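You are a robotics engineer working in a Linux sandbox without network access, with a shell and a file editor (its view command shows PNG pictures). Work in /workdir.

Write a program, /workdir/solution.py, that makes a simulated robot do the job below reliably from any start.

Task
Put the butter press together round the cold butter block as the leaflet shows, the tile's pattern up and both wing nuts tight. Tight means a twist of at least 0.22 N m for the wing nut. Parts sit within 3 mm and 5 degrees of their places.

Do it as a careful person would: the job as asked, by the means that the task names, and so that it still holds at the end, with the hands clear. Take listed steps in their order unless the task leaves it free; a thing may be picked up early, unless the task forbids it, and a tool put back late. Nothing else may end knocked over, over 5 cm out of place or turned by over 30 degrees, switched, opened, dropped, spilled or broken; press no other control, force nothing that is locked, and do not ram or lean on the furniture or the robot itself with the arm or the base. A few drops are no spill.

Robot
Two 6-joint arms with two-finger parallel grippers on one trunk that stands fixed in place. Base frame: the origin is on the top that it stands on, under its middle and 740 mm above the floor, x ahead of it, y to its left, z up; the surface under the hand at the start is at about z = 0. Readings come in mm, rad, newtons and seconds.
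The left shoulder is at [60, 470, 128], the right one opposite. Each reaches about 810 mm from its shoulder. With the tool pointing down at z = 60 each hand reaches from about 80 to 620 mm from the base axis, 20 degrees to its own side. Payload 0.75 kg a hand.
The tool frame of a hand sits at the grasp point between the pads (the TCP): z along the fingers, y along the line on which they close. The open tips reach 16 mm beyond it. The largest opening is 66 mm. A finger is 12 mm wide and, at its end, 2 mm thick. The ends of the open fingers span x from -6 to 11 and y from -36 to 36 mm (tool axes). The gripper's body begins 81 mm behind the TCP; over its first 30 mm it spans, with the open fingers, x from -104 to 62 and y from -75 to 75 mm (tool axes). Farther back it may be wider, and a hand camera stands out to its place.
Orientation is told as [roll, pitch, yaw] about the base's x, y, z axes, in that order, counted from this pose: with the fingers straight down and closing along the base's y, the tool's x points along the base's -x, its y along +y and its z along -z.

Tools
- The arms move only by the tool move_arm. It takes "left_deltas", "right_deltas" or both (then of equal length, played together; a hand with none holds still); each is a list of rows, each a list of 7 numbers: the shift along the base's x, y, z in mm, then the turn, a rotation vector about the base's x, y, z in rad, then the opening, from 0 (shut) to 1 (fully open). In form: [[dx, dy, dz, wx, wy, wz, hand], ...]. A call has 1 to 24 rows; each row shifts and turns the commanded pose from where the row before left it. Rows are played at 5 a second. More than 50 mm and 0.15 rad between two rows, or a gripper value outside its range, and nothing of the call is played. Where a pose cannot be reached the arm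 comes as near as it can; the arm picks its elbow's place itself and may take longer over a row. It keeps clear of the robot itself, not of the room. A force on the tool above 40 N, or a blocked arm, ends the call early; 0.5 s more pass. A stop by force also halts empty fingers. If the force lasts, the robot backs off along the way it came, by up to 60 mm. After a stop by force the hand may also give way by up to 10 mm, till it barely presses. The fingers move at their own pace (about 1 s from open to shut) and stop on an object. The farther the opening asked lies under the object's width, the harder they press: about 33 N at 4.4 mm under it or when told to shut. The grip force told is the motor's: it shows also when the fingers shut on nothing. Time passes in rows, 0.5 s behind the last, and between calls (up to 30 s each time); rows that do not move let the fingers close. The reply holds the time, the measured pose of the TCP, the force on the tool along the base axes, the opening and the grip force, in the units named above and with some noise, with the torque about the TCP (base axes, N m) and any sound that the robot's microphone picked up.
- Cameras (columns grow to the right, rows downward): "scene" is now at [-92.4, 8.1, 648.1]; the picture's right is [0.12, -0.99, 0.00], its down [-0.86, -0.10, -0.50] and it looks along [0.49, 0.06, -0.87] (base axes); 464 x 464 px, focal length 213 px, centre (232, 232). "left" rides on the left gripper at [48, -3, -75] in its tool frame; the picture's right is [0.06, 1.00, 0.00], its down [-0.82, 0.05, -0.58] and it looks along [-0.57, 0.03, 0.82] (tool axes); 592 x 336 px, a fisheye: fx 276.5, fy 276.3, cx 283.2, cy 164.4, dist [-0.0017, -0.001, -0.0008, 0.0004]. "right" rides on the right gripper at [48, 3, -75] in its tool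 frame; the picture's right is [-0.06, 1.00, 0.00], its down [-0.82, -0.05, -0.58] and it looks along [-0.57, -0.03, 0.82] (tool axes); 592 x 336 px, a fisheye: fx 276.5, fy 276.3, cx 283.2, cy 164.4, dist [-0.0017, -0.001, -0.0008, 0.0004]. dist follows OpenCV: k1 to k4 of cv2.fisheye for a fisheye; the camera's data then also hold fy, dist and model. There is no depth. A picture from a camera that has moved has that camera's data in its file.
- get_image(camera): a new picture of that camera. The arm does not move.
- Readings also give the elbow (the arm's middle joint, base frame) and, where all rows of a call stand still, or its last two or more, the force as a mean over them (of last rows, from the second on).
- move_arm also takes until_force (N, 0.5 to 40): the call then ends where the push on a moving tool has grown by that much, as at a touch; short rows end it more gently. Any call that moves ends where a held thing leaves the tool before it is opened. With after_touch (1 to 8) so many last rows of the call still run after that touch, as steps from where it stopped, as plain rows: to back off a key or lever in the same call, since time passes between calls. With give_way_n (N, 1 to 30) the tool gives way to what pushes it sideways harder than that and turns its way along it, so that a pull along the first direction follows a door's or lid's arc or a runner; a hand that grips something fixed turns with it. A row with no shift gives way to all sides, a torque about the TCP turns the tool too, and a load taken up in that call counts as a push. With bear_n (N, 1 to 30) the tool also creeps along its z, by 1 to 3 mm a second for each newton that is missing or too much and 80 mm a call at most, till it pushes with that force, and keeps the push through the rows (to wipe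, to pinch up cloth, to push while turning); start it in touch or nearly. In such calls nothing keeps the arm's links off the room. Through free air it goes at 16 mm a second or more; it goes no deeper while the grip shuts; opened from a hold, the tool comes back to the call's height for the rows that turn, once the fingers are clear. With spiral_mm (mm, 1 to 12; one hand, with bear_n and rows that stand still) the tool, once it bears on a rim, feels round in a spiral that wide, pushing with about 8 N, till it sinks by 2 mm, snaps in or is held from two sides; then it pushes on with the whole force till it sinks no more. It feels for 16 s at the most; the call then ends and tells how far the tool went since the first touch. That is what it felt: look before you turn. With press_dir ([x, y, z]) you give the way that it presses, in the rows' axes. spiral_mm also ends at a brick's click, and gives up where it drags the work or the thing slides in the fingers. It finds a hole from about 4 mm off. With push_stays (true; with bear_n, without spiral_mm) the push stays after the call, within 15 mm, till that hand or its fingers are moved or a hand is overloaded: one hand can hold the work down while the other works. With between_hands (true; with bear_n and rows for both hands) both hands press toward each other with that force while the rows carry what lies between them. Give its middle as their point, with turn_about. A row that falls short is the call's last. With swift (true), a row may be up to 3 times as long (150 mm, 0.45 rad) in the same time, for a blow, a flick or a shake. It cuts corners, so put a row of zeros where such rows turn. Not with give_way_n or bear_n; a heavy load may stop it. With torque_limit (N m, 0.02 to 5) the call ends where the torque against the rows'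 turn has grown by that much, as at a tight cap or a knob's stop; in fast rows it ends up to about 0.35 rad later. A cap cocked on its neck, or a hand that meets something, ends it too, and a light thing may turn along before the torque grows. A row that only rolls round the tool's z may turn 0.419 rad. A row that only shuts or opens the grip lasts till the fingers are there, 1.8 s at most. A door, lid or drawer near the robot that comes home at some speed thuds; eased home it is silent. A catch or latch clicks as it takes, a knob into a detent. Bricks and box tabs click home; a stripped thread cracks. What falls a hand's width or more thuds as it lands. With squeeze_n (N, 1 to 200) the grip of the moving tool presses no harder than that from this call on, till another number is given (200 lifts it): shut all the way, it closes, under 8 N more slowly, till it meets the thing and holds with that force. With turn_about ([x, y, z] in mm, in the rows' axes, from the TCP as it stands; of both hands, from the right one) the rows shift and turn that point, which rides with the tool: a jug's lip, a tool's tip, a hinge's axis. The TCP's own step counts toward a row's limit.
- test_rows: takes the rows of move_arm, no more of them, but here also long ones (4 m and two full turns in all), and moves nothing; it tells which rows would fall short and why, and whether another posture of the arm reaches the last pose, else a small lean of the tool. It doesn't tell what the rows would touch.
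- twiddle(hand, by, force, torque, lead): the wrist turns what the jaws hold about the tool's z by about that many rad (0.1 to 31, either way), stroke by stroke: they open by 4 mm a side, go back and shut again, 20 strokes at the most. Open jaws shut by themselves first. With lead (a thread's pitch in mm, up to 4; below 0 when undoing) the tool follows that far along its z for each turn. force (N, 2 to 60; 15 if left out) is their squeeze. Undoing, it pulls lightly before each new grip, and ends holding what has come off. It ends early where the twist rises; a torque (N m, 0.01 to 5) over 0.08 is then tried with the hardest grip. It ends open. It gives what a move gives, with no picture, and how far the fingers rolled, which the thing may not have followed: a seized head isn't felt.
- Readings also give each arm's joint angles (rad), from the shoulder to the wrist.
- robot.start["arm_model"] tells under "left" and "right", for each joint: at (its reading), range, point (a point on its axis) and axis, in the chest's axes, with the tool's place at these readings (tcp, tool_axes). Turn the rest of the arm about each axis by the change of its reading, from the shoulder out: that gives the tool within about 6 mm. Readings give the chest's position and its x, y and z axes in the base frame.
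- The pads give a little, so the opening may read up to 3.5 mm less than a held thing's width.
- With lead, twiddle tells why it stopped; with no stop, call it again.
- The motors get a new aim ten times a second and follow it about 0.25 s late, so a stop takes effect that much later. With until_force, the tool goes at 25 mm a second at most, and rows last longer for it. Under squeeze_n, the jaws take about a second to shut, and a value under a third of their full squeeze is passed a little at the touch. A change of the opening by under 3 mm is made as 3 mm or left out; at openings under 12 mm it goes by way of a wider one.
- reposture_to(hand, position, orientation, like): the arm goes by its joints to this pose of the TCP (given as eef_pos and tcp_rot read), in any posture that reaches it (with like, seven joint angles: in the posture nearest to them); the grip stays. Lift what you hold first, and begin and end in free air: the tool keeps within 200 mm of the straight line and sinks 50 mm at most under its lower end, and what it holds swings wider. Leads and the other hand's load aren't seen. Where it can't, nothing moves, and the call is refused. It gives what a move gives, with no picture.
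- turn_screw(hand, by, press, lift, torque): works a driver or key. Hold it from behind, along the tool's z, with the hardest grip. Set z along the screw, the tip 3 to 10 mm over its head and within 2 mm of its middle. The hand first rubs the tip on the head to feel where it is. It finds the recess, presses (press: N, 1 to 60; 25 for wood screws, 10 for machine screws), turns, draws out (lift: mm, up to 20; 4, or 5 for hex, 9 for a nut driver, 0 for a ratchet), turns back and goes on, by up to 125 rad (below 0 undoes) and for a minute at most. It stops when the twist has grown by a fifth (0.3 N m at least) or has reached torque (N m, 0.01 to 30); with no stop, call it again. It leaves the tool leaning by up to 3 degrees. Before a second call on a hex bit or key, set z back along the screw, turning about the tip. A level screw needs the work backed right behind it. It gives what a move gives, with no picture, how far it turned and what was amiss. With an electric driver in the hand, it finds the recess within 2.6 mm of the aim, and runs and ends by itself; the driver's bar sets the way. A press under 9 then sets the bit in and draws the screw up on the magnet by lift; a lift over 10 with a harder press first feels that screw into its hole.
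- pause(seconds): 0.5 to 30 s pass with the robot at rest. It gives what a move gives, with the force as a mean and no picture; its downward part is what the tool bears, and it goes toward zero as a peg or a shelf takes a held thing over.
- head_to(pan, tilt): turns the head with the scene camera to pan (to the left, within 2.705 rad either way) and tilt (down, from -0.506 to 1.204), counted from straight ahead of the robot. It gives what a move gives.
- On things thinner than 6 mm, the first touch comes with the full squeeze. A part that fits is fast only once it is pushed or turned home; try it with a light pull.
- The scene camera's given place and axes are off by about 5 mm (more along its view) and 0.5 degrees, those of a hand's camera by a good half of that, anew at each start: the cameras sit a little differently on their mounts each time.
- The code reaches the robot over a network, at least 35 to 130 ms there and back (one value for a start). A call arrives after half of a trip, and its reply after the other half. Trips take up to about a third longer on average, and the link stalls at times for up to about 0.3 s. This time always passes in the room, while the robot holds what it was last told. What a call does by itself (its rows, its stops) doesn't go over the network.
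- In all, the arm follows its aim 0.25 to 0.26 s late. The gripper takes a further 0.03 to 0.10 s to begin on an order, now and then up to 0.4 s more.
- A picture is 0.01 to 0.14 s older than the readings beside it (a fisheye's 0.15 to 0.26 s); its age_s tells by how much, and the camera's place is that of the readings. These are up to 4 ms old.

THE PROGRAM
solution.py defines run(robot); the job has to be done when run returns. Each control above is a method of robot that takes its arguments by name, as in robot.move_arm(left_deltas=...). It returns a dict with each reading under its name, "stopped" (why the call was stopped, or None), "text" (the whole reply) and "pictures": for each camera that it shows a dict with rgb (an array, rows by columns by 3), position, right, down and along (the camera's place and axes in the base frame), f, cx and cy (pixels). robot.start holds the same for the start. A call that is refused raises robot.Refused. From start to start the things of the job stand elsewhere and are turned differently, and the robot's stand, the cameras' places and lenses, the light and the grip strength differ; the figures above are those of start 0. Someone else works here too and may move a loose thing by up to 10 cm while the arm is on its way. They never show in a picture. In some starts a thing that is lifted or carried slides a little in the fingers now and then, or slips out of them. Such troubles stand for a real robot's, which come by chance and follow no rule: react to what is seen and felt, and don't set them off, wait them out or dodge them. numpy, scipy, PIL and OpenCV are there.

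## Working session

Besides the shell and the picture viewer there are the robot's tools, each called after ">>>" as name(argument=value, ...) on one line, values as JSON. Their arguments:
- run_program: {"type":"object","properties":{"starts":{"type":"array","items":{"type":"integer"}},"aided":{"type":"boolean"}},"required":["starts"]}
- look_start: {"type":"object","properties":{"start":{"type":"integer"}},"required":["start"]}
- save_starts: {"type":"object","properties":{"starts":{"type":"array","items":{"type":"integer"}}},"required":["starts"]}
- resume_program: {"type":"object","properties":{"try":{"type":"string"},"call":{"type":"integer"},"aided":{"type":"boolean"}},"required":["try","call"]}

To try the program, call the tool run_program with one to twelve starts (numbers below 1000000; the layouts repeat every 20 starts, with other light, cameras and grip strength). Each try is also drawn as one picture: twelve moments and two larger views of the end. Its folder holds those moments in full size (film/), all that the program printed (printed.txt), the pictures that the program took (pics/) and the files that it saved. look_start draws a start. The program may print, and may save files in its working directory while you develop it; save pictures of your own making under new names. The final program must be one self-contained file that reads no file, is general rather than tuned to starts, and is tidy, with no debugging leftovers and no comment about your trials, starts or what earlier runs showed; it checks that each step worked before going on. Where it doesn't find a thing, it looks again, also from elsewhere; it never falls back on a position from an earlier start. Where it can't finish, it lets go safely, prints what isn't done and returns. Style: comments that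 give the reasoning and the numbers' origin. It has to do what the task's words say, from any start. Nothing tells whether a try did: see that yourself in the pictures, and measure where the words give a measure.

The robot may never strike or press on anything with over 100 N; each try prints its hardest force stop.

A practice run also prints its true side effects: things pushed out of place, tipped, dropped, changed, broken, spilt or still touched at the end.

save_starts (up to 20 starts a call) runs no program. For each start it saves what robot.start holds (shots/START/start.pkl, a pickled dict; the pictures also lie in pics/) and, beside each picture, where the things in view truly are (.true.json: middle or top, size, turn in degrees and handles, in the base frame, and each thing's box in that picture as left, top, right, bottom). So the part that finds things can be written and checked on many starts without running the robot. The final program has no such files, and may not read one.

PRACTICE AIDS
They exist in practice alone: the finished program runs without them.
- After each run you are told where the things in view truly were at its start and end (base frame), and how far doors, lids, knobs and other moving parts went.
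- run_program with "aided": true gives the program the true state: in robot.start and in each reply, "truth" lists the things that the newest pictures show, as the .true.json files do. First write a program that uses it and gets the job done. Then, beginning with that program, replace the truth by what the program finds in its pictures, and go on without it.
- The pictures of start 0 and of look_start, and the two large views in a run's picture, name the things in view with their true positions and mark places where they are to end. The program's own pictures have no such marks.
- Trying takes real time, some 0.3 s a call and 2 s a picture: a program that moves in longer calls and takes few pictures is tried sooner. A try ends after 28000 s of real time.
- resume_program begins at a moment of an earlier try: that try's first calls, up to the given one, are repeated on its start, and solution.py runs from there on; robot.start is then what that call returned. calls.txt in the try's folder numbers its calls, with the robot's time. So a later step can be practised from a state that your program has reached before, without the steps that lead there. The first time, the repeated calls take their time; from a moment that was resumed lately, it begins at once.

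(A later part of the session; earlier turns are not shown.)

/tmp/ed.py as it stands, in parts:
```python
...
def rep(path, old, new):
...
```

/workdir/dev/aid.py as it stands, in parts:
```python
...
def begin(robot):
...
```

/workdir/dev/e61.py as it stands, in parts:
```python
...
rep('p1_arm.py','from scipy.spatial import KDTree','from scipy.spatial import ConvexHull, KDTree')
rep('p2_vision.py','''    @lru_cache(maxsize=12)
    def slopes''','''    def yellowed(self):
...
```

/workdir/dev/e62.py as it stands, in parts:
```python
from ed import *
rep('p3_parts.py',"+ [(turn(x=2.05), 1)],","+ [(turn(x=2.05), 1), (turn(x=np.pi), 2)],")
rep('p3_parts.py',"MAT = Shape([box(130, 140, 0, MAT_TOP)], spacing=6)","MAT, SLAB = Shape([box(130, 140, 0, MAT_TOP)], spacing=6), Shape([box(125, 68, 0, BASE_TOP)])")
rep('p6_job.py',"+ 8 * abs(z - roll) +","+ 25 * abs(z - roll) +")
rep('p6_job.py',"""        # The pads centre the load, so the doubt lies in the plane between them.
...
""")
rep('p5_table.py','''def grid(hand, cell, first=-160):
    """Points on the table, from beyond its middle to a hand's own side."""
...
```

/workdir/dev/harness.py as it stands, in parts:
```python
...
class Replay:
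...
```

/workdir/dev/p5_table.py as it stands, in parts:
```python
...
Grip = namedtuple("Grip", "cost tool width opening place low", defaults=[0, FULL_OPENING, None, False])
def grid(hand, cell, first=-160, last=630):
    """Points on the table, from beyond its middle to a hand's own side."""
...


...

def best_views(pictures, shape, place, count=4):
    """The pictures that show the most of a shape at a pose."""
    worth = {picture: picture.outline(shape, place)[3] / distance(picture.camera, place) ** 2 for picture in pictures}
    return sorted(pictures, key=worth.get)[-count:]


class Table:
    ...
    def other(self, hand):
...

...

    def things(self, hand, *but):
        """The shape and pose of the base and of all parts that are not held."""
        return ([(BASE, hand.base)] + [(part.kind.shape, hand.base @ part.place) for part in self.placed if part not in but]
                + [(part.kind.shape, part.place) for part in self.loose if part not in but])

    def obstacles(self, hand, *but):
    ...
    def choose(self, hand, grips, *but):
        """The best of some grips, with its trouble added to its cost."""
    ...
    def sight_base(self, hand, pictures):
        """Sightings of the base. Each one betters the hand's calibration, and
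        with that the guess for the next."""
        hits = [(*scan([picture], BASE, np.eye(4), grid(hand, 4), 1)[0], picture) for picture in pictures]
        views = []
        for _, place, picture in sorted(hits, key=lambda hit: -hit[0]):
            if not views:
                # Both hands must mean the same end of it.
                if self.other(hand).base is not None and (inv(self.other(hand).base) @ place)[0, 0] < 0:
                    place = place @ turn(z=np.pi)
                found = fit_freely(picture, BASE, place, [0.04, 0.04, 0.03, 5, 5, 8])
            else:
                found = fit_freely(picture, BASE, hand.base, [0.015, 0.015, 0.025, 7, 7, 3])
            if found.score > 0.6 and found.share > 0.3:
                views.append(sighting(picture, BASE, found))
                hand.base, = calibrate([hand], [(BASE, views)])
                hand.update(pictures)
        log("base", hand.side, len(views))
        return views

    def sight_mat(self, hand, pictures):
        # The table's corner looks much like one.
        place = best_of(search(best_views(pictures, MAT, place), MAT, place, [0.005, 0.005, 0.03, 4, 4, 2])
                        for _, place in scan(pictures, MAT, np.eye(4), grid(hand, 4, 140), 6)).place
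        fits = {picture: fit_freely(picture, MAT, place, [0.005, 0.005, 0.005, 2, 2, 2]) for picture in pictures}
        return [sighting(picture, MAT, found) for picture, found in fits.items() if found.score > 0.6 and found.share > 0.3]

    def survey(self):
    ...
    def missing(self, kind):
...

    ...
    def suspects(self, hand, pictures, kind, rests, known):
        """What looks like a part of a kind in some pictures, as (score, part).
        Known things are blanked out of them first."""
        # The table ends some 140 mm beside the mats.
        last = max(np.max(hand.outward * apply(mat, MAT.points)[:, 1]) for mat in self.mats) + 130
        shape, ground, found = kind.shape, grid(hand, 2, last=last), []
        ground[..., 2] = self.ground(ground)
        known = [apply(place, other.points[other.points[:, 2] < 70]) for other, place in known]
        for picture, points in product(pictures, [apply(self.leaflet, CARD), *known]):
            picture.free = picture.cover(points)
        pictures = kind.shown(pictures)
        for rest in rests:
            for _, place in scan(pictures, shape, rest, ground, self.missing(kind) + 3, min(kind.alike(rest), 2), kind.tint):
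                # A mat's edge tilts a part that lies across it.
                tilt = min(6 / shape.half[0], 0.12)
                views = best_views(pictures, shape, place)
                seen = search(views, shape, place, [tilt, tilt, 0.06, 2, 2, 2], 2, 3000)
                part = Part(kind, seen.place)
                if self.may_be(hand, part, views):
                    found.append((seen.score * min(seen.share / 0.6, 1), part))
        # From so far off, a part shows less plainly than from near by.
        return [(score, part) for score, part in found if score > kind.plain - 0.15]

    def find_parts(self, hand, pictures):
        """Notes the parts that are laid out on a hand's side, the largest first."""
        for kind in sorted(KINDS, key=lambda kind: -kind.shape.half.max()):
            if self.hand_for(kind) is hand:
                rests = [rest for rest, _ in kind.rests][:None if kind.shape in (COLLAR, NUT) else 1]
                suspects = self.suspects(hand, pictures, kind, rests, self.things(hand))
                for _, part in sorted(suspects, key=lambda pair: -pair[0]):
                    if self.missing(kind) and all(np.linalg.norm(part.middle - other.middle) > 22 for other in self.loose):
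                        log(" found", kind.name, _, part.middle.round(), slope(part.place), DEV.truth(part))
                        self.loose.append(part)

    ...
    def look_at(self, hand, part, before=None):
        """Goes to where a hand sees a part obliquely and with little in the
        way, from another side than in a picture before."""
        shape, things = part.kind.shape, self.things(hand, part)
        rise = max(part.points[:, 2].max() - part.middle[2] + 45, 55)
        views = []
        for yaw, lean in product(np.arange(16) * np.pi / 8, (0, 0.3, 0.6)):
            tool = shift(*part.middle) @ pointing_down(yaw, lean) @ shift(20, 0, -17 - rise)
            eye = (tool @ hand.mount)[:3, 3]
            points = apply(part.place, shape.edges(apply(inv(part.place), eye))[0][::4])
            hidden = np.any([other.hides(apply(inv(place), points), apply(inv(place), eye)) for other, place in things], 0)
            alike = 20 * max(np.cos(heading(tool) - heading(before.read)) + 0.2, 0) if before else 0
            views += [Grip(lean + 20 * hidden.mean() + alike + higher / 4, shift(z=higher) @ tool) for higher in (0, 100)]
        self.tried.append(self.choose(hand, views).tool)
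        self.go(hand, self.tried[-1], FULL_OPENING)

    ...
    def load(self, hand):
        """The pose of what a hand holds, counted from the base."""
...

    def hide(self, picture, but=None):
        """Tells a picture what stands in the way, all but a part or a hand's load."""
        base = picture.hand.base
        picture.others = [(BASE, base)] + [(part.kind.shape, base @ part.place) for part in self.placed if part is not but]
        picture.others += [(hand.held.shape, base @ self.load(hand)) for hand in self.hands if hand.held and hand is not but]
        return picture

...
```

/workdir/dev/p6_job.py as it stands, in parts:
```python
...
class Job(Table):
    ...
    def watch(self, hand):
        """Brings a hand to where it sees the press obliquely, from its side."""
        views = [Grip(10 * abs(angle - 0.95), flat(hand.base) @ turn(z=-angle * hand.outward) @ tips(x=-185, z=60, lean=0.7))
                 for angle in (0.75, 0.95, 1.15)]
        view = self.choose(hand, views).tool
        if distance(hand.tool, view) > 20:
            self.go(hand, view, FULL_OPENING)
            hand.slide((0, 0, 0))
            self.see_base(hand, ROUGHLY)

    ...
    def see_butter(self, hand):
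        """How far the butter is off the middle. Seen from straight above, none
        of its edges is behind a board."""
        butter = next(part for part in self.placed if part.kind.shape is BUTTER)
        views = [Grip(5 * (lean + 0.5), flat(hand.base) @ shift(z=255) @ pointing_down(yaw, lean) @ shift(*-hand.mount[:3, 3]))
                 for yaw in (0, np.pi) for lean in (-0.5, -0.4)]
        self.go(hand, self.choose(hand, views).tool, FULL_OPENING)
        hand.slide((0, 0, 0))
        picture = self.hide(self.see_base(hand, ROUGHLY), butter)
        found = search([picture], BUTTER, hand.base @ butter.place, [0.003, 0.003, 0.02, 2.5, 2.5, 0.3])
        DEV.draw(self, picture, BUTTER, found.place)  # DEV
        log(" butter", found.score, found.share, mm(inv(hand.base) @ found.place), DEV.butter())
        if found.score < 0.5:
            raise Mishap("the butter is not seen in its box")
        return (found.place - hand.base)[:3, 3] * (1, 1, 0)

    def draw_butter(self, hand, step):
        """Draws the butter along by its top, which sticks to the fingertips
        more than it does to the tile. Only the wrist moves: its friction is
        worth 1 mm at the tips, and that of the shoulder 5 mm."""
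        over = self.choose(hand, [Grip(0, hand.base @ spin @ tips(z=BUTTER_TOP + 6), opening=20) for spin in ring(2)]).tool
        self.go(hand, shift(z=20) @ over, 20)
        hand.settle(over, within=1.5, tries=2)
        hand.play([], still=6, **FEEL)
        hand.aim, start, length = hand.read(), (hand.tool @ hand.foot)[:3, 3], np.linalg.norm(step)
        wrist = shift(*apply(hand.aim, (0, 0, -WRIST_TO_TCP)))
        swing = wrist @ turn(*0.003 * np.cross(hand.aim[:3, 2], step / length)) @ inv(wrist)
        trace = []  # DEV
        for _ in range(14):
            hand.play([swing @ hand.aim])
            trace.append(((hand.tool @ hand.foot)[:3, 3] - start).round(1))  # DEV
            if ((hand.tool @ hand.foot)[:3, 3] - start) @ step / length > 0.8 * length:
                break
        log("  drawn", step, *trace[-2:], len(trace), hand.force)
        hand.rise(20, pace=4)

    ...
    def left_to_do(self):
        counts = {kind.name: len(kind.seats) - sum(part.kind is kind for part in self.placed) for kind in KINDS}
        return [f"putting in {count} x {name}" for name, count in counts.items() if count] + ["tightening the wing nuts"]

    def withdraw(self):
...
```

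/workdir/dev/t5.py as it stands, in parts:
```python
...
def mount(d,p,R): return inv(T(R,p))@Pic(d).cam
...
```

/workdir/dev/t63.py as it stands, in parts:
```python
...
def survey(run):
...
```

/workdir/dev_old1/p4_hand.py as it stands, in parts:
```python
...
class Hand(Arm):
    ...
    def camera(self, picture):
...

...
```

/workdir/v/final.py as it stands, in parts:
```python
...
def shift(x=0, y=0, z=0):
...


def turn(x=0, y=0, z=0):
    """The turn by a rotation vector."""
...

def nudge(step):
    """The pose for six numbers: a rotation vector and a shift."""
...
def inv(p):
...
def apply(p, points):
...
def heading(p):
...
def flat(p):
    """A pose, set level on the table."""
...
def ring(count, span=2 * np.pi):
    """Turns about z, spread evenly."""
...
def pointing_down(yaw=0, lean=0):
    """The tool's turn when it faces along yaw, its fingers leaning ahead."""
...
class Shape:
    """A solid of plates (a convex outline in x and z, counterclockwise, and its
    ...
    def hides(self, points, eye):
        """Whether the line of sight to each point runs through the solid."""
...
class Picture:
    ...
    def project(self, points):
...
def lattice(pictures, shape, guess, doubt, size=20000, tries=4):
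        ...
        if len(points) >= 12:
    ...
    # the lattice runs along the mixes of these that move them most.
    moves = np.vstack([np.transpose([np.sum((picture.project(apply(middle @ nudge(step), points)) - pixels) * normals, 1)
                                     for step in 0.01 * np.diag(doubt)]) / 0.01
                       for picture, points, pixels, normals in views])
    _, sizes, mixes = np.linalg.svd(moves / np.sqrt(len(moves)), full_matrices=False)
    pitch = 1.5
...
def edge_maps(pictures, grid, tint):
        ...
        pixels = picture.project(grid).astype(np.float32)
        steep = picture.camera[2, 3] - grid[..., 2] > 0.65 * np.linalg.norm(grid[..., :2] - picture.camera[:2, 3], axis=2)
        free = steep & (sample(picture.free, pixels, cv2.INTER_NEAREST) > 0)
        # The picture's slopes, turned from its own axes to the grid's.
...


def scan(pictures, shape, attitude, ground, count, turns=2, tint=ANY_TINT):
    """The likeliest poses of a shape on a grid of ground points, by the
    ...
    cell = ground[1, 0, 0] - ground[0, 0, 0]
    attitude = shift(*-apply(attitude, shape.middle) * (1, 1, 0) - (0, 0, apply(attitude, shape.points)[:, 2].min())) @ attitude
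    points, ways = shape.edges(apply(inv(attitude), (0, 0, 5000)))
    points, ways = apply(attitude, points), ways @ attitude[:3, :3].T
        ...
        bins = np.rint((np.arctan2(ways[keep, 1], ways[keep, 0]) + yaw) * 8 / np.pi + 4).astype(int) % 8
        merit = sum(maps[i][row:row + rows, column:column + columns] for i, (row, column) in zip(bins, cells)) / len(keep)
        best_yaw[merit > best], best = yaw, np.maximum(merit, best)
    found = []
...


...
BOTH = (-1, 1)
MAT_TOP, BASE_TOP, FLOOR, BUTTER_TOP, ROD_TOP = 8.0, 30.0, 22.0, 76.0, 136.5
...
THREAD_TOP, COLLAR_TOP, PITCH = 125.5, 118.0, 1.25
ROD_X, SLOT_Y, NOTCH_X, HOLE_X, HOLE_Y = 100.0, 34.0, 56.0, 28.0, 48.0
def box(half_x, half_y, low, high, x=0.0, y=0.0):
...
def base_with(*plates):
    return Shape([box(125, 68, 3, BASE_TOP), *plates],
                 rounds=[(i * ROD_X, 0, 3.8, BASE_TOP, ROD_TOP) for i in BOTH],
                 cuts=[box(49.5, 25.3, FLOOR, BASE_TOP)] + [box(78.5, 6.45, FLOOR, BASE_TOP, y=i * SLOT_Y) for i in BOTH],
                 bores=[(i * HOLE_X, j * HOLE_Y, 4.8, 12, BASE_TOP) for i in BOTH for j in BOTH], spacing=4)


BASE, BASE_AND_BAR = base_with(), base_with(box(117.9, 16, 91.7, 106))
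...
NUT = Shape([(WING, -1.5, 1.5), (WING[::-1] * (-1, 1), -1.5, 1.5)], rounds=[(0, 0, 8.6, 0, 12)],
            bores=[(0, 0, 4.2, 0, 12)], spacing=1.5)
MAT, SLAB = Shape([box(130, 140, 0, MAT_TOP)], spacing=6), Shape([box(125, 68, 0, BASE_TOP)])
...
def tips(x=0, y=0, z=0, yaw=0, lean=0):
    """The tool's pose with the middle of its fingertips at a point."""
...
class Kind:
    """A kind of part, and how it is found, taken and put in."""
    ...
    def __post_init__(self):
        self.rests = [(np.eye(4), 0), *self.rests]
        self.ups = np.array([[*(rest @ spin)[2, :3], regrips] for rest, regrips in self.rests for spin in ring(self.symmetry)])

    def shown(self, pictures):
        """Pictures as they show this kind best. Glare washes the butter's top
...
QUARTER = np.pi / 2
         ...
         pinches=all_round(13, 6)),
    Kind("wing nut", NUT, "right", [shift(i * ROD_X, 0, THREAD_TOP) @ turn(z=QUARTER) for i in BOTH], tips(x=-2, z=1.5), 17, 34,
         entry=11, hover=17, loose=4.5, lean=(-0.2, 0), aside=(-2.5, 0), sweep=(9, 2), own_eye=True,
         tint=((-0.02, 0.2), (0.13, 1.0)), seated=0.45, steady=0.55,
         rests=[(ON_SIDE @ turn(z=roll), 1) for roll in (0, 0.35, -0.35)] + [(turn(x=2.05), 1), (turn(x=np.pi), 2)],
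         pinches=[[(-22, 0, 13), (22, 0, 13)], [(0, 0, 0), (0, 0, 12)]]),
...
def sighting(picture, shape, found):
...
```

```bash
cd /workdir/dev; python3 - <<'E'
from ed import *
rep('p2_vision.py','''    moves = np.vstack([np.transpose([np.sum((picture.project(apply(middle @ nudge(step), points)) - pixels) * normals, 1)
                                     for step in 0.01 * np.diag(doubt)]) / 0.01
                       for picture, points, pixels, normals in views])
''','''    nudged = [middle @ nudge(step) for step in 0.01 * np.diag(doubt)]
    moves = np.hstack([[np.sum((picture.project(apply(place, points)) - pixels) * normals, 1) for place in nudged]
                       for picture, points, pixels, normals in views]).T / 0.01
''')
rep('p2_vision.py','''        steep = picture.camera[2, 3] - grid[..., 2] > 0.65 * np.linalg.norm(grid[..., :2] - picture.camera[:2, 3], axis=2)
''','''        to_eye = picture.camera[:3, 3] - grid
        steep = to_eye[..., 2] > 0.65 * np.linalg.norm(to_eye[..., :2], axis=2)
''')
rep('p2_vision.py','''    attitude = shift(*-apply(attitude, shape.middle) * (1, 1, 0) - (0, 0, apply(attitude, shape.points)[:, 2].min())) @ attitude
''','''    attitude = shift(*-apply(attitude, shape.middle)[:2], -apply(attitude, shape.points)[:, 2].min()) @ attitude
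''')
rep('p2_vision.py','''        merit = sum(maps[i][row:row + rows, column:column + columns] for i, (row, column) in zip(bins, cells)) / len(keep)
''','''        merit = sum(maps[i][x:x + rows, y:y + columns] for i, (x, y) in zip(bins, cells)) / len(keep)
''')
rep('p3_parts.py','''    return Shape([box(125, 68, 3, BASE_TOP), *plates],
                 rounds=[(i * ROD_X, 0, 3.8, BASE_TOP, ROD_TOP) for i in BOTH],
                 cuts=[box(49.5, 25.3, FLOOR, BASE_TOP)] + [box(78.5, 6.45, FLOOR, BASE_TOP, y=i * SLOT_Y) for i in BOTH],
''','''    slots = [box(78.5, 6.45, FLOOR, BASE_TOP, y=i * SLOT_Y) for i in BOTH]
    return Shape([box(125, 68, 3, BASE_TOP), *plates], cuts=[box(49.5, 25.3, FLOOR, BASE_TOP), *slots],
                 rounds=[(i * ROD_X, 0, 3.8, BASE_TOP, ROD_TOP) for i in BOTH],
''')
rep('p3_parts.py','''        self.ups = np.array([[*(rest @ spin)[2, :3], regrips] for rest, regrips in self.rests for spin in ring(self.symmetry)])
''','''        self.ups = np.array([[*(rest @ spin)[2, :3], regrips]
                             for rest, regrips in self.rests for spin in ring(self.symmetry)])
''')
rep('p3_parts.py','''    Kind("wing nut", NUT, "right", [shift(i * ROD_X, 0, THREAD_TOP) @ turn(z=QUARTER) for i in BOTH], tips(x=-2, z=1.5), 17, 34,
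         entry=11, hover=17, loose=4.5, lean=(-0.2, 0), aside=(-2.5, 0), sweep=(9, 2), own_eye=True,
         tint=((-0.02, 0.2), (0.13, 1.0)), seated=0.45, steady=0.55,
''','''    Kind("wing nut", NUT, "right", [shift(i * ROD_X, 0, THREAD_TOP) @ turn(z=QUARTER) for i in BOTH],
         tips(x=-2, z=1.5), 17, 34, entry=11, hover=17, loose=4.5, lean=(-0.2, 0), aside=(-2.5, 0), sweep=(9, 2),
         own_eye=True, tint=((-0.02, 0.2), (0.13, 1.0)), seated=0.45, steady=0.55,
''')
rep('p5_table.py','''        return ([(BASE, hand.base)] + [(part.kind.shape, hand.base @ part.place) for part in self.placed if part not in but]
                + [(part.kind.shape, part.place) for part in self.loose if part not in but])
''','''        return self.press(hand, *but) + [(part.kind.shape, part.place) for part in self.loose if part not in but]
''')
rep('p5_table.py','''    def things(self, hand, *but):
        """The shape and pose of the base and of all parts that are not held."""
''','''    def press(self, hand, *but):
        """The shape and pose of the base, and of the parts that are put in."""
        parts = [(part.kind.shape, hand.base @ part.place) for part in self.placed if part not in but]
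        return [(BASE, hand.base), *parts]

    def things(self, hand, *but):
        """The same with the loose parts."""
''')
rep('p5_table.py','''        return [sighting(picture, MAT, found) for picture, found in fits.items() if found.score > 0.6 and found.share > 0.3]
''','''        return [sighting(picture, MAT, found) for picture, found in fits.items() if is_plain(found)]
''')
rep('p5_table.py','''            if found.score > 0.6 and found.share > 0.3:
                views.append''','''            if is_plain(found):
                views.append''')
rep('p5_table.py','''def best_views(pictures''','''def is_plain(found):
    """Whether a fit is good enough to calibrate by."""
    return found.score > 0.6 and found.share > 0.3


def best_views(pictures''')
rep('p5_table.py','''            for _, place in scan(pictures, shape, rest, ground, self.missing(kind) + 3, min(kind.alike(rest), 2), kind.tint):
''','''            turns = min(kind.alike(rest), 2)
            for _, place in scan(pictures, shape, rest, ground, self.missing(kind) + 3, turns, kind.tint):
''')
rep('p5_table.py','''                    if self.missing(kind) and all(np.linalg.norm(part.middle - other.middle) > 22 for other in self.loose):
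''','''                    is_new = all(np.linalg.norm(part.middle - other.middle) > 22 for other in self.loose)
                    if is_new and self.missing(kind):
''')
rep('p5_table.py','''            hidden = np.any([other.hides(apply(inv(place), points), apply(inv(place), eye)) for other, place in things], 0)
            alike = 20 * max(np.cos(heading(tool) - heading(before.read)) + 0.2, 0) if before else 0
            views += [Grip(lean + 20 * hidden.mean() + alike + higher / 4, shift(z=higher) @ tool) for higher in (0, 100)]
''','''            hidden = [other.hides(apply(inv(place), points), apply(inv(place), eye)) for other, place in things]
            alike = max(np.cos(heading(tool) - heading(before.read)) + 0.2, 0) if before else 0
            cost = lean + 20 * np.any(hidden, 0).mean() + 20 * alike
            views += [Grip(cost + higher / 4, shift(z=higher) @ tool) for higher in (0, 100)]
''')
rep('p5_table.py','''        base = picture.hand.base
        picture.others = [(BASE, base)] + [(part.kind.shape, base @ part.place) for part in self.placed if part is not but]
        picture.others += [(hand.held.shape, base @ self.load(hand)) for hand in self.hands if hand.held and hand is not but]
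''','''        picture.others = self.press(picture.hand, but) + [(hand.held.shape, picture.hand.base @ self.load(hand))
                                                          for hand in self.hands if hand.held and hand is not but]
''')
rep('p6_job.py','''        views = [Grip(10 * abs(angle - 0.95), flat(hand.base) @ turn(z=-angle * hand.outward) @ tips(x=-185, z=60, lean=0.7))
''','''        back = tips(x=-185, z=60, lean=0.7)
        views = [Grip(10 * abs(angle - 0.95), flat(hand.base) @ turn(z=-angle * hand.outward) @ back)
''')
rep('p6_job.py','''        views = [Grip(5 * (lean + 0.5), flat(hand.base) @ shift(z=255) @ pointing_down(yaw, lean) @ shift(*-hand.mount[:3, 3]))
''','''        eye = flat(hand.base) @ shift(z=255)
        views = [Grip(5 * (lean + 0.5), eye @ pointing_down(yaw, lean) @ shift(*-hand.mount[:3, 3]))
''')
rep('p6_job.py','''        over = self.choose(hand, [Grip(0, hand.base @ spin @ tips(z=BUTTER_TOP + 6), opening=20) for spin in ring(2)]).tool
''','''        ways = [Grip(0, hand.base @ spin @ tips(z=BUTTER_TOP + 6), opening=20) for spin in ring(2)]
        over = self.choose(hand, ways).tool
''')
rep('p6_job.py','''        return [f"putting in {count} x {name}" for name, count in counts.items() if count] + ["tightening the wing nuts"]
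''','''        steps = [f"putting in {count} x {name}" for name, count in counts.items() if count]
        return [*steps, "tightening the wing nuts"]
''')
E
python3 build.py /workdir/v/final.py; awk 'length>120{print FILENAME":"FNR": "length": "$0}' ../v/final.py; cat mock.py; python3 mock.py 040_start73 survey 2>&1 | tail -3
```

```text
never called run
2011 lines; over 125 columns: 0
"""dry run: an ideal arm and a vision that always agrees with the guess. python3 mock.py run checkpoint [quiet]"""
from aid import *
import p4_hand,p5_table,p6_job,p2_vision
class Mock:
    class Refused(Exception): pass
    def __init__(s,run):
        s.start=harness.unpack(next(iter(harness.load(run)))[2]);s.n=0;s.truths=[];s.contact={'left':0,'right':0};s.t=0;s.worst=0
    def attach(s,job): s.job=job;s.pose={h.side:h.read() for h in job.hands};s.width={h.side:h.width for h in job.hands};s.tq=0
    def reply(s):
        o={'stopped':None,'text':'','t':s.t}
        for side,p in s.pose.items():
            o[side+'_eef_pos']=list(p[:3,3]);o[side+'_tcp_rot']=list(Rotation.from_matrix((p@inv(pointing_down()))[:3,:3]).as_euler('xyz'))
            o[side+'_gripper_width']=s.width[side];o[side+'_wrist_force']=[0,0,0];o[side+'_torque']=[0,0,s.tq]
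        return o
    def move_arm(s,**kw):
        s.n+=1;stopped=None
        for h in s.job.hands:
            rows=kw.get(h.side+'_deltas',[])
            assert len(rows)<=24
            for r in rows:
                assert np.linalg.norm(r[:3])<=50 and np.linalg.norm(r[3:6])<=0.419 and 0<=r[6]<=1,r
                p=s.pose[h.side];q=pose((turn(*r[3:6])@p)[:3,:3],p[:3,3]+r[:3]-np.array([0,0,0.5*('bear_n' in kw)]))
                s.pose[h.side]=q;s.width[h.side]=max(r[6]*66,s.contact[h.side]) if r[6]==0 else r[6]*66;s.t+=.2
                if h.stretch(q)>604: print('   STRETCH',h.side,h.stretch(q))
            if rows: s.t+=.5
        if 'torque_limit' in kw and any(p.place[2,3]<118 for p in s.job.placed[-2:]): stopped='the torque grew';s.tq=1
        return dict(s.reply(),stopped=stopped)
    def get_image(s,camera):
        s.n+=1;return dict(s.reply(),pictures=s.start['pictures'])
def agree(pictures,shape,guess,*a,**k): return Fit(guess,0.9,1,np.eye(6))
for m in (p4_hand,p5_table,p6_job): m.search=agree;m.orient=lambda *a,**k:Fit(np.eye(4),0,0,np.eye(6));m.scan=lambda *a,**k:[]
DEV.draw=DEV.save=DEV.truth=DEV.butter=staticmethod(lambda *a:None);DEV.limit=.5
Part.has_colour=lambda *a:True
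_grasp,_screw,_drag,_choose=Job.grasp,Job.screw,Job.drag,Job.choose
def grasp(self,hand,part,grip): self.robot.contact[hand.side]=grip.width-1;return _grasp(self,hand,part,grip)
def screw(self,*a): self.robot.contact['right']=16;self.robot.tq=0;return _screw(self,*a)
def drag(self,hand,*a): self.robot.contact[hand.side]=56;return _drag(self,hand,*a)
Job.grasp,Job.screw,Job.drag=grasp,screw,drag
def make(run,cp):
    r=Mock(run);job=harness.restore(run,cp,r,KINDS);r.attach(job);T.robot=r
    job.tried=[];job.holes=[p.middle*(1,1,0) for p in job.loose if p.kind.shape is PEG]
    return job
if __name__=='__main__':
    job=make(sys.argv[1],sys.argv[2])
    job.survey=lambda:None;job.assemble();job.withdraw();print('done',job.robot.t,job.robot.n)
  nut 0.9 [0. 0. 0. 0.] -1.46 None
 gave 0.14
done 1343.7000000001285 796
```

```bash
cd /workdir/dev; cat t63.py | head -40
```

```text
"""caches the survey pictures of a run"""
from aid import *
import io,contextlib,pickle
class Got(BaseException): pass
def survey(run):
    r=harness.Replay(run);job=begin(r);DEV.draw=staticmethod(lambda *a:None);P={}
    old=Table.find_parts
    def fp(self,hand,pictures): P[hand.side]=pictures
    Table.find_parts=fp
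    with contextlib.redirect_stdout(io.StringIO()): job.survey()
    Table.find_parts=old
    return job,P,r.truths
def cached(run):
    f=f'/tmp/sv_{run}.pkl'
    class Pk(pickle.Pickler):
        def persistent_id(s,o):
            if isinstance(o,harness.Replay): return 'robot'
            for i,k in enumerate(KINDS):
                if o is k: return str(i)
    class U(pickle.Unpickler):
        def persistent_load(s,i): return None if i=='robot' else KINDS[int(i)]
    if not os.path.exists(f):
        x=survey(run)
        with open(f,'wb') as o: Pk(o).dump(x)
    return U(open(f,'rb')).load()
if __name__=='__main__':
    for run in sys.argv[1:]:
        try: cached(run)
        except BaseException as e: print(run,'no',repr(e)[:50])
```

```bash
cd /workdir/dev; cat > t74.py <<'E'
from t63 import *
import time
run=sys.argv[1]
r=harness.Replay(run);job=begin(r);DEV.draw=staticmethod(lambda *a:None);t=time.time()
job.survey();print(time.time()-t)
E
python3 t74.py 045_start150 2>&1 | cut -c1-150 | tail -18; head -18 ../runs/045_start150/out.txt | cut -c1-150 | tail -16
```

```text
base left 6
leaflet 0.77 [  2.4  -0.3 -29.  545.7  32.4  -0.3] base [  0.    0.  424.  295.1 -36.9   0.4] [ -8.   1.   1.  19. -13. -48.] [ 16.  -3.  -4. -29.   9
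 found plunger bar 0.84 [ 329. -324.   22.] 0.01 T[2,-0,-1|z23 y-79 t0]
 found pattern tile 0.83 [ 260. -445.   18.] 0.02 T[2,0,-0|z18 y98 t0]
 found butter 0.71 [ 118. -252.   17.] 0.1 T[3,1,-0|z17 y-96 t0]
 found wing nut 0.74 [ 429. -341.   18.] 0.03 T[2,-0,-3|z21 y-169 t0]
 found wing nut 0.67 [ 422. -432.   16.] 1.58 T[2,0,-1|z17 y-159 t90]
 found collar 0.78 [ 465. -246.    9.] 0.45 T[2,0,-2|z11 y-7 t27]
 found collar 0.73 [ 409. -216.   13.] 0.04 T[2,0,-1|z14 y-142 t0]
 found long board 0.8 [297. 314.  40.] 0.0 T[0,-0,0|z40 y-76 t0]
 found long board 0.78 [241. 299.  40.] 0.0 T[-0,-2,0|z40 y-76 t0]
 found end board 0.76 [353. 361.  37.] 0.0 T[-1,0,1|z36 y-76 t0]
 found end board 0.74 [396. 242.  36.] 0.0 T[1,0,0|z36 y-76 t0]
 found peg 0.75 [419. 411.  40.] 0.02 T[-1,-0,1|z39 y104 t0]
 found peg 0.72 [437. 341.  42.] 0.0 T[-0,-0,3|z39 y104 t0]
 found peg 0.69 [445. 306.  42.] 0.01 T[-1,0,3|z39 y104 t0]
 found peg 0.68 [428. 376.  41.] 0.0 T[-0,-0,2|z39 y104 t0]
23.47661066055298
leaflet 0.77 [  2.4  -0.3 -29.  545.7  32.4  -0.3] base [  0.    0.  424.  295.1 -36.9   0.4] [ -8.   1.   1.  19. -13. -48.] [ 16.  -3.  -4. -29.   9
 found plunger bar 0.84 [ 329. -324.   22.] 0.01 T[2,-0,-1|z23 y-79 t0]
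 found pattern tile 0.83 [ 260. -445.   18.] 0.02 T[2,0,-0|z18 y98 t0]
 found butter 0.71 [ 118. -252.   17.] 0.1 T[3,1,-0|z17 y-96 t0]
 found wing nut 0.74 [ 429. -341.   18.] 0.03 T[2,-0,-3|z21 y-169 t0]
 found wing nut 0.67 [ 422. -432.   16.] 1.58 T[2,0,-1|z17 y-159 t90]
 found collar 0.78 [ 465. -246.    9.] 0.45 T[2,0,-2|z11 y-7 t27]
 found collar 0.73 [ 409. -216.   13.] 0.04 T[2,0,-1|z14 y-142 t0]
 found long board 0.8 [297. 314.  40.] 0.0 T[0,-0,0|z40 y-76 t0]
 found long board 0.78 [241. 299.  40.] 0.0 T[-0,-2,0|z40 y-76 t0]
 found end board 0.76 [353. 361.  37.] 0.0 T[-1,0,1|z36 y-76 t0]
 found end board 0.74 [396. 242.  36.] 0.0 T[1,0,0|z36 y-76 t0]
 found peg 0.75 [419. 411.  40.] 0.02 T[-1,-0,1|z39 y104 t0]
 found peg 0.72 [437. 341.  42.] 0.0 T[-0,-0,3|z39 y104 t0]
 found peg 0.69 [445. 306.  42.] 0.01 T[-1,0,3|z39 y104 t0]
 found peg 0.68 [428. 376.  41.] 0.0 T[-0,-0,2|z39 y104 t0]
```

```bash
cd /workdir/dev; python3 build.py /workdir/solution.py; cp /workdir/solution.py /workdir/v/tidy_v1.py
```

```text
never called run
2011 lines; over 125 columns: 0
```

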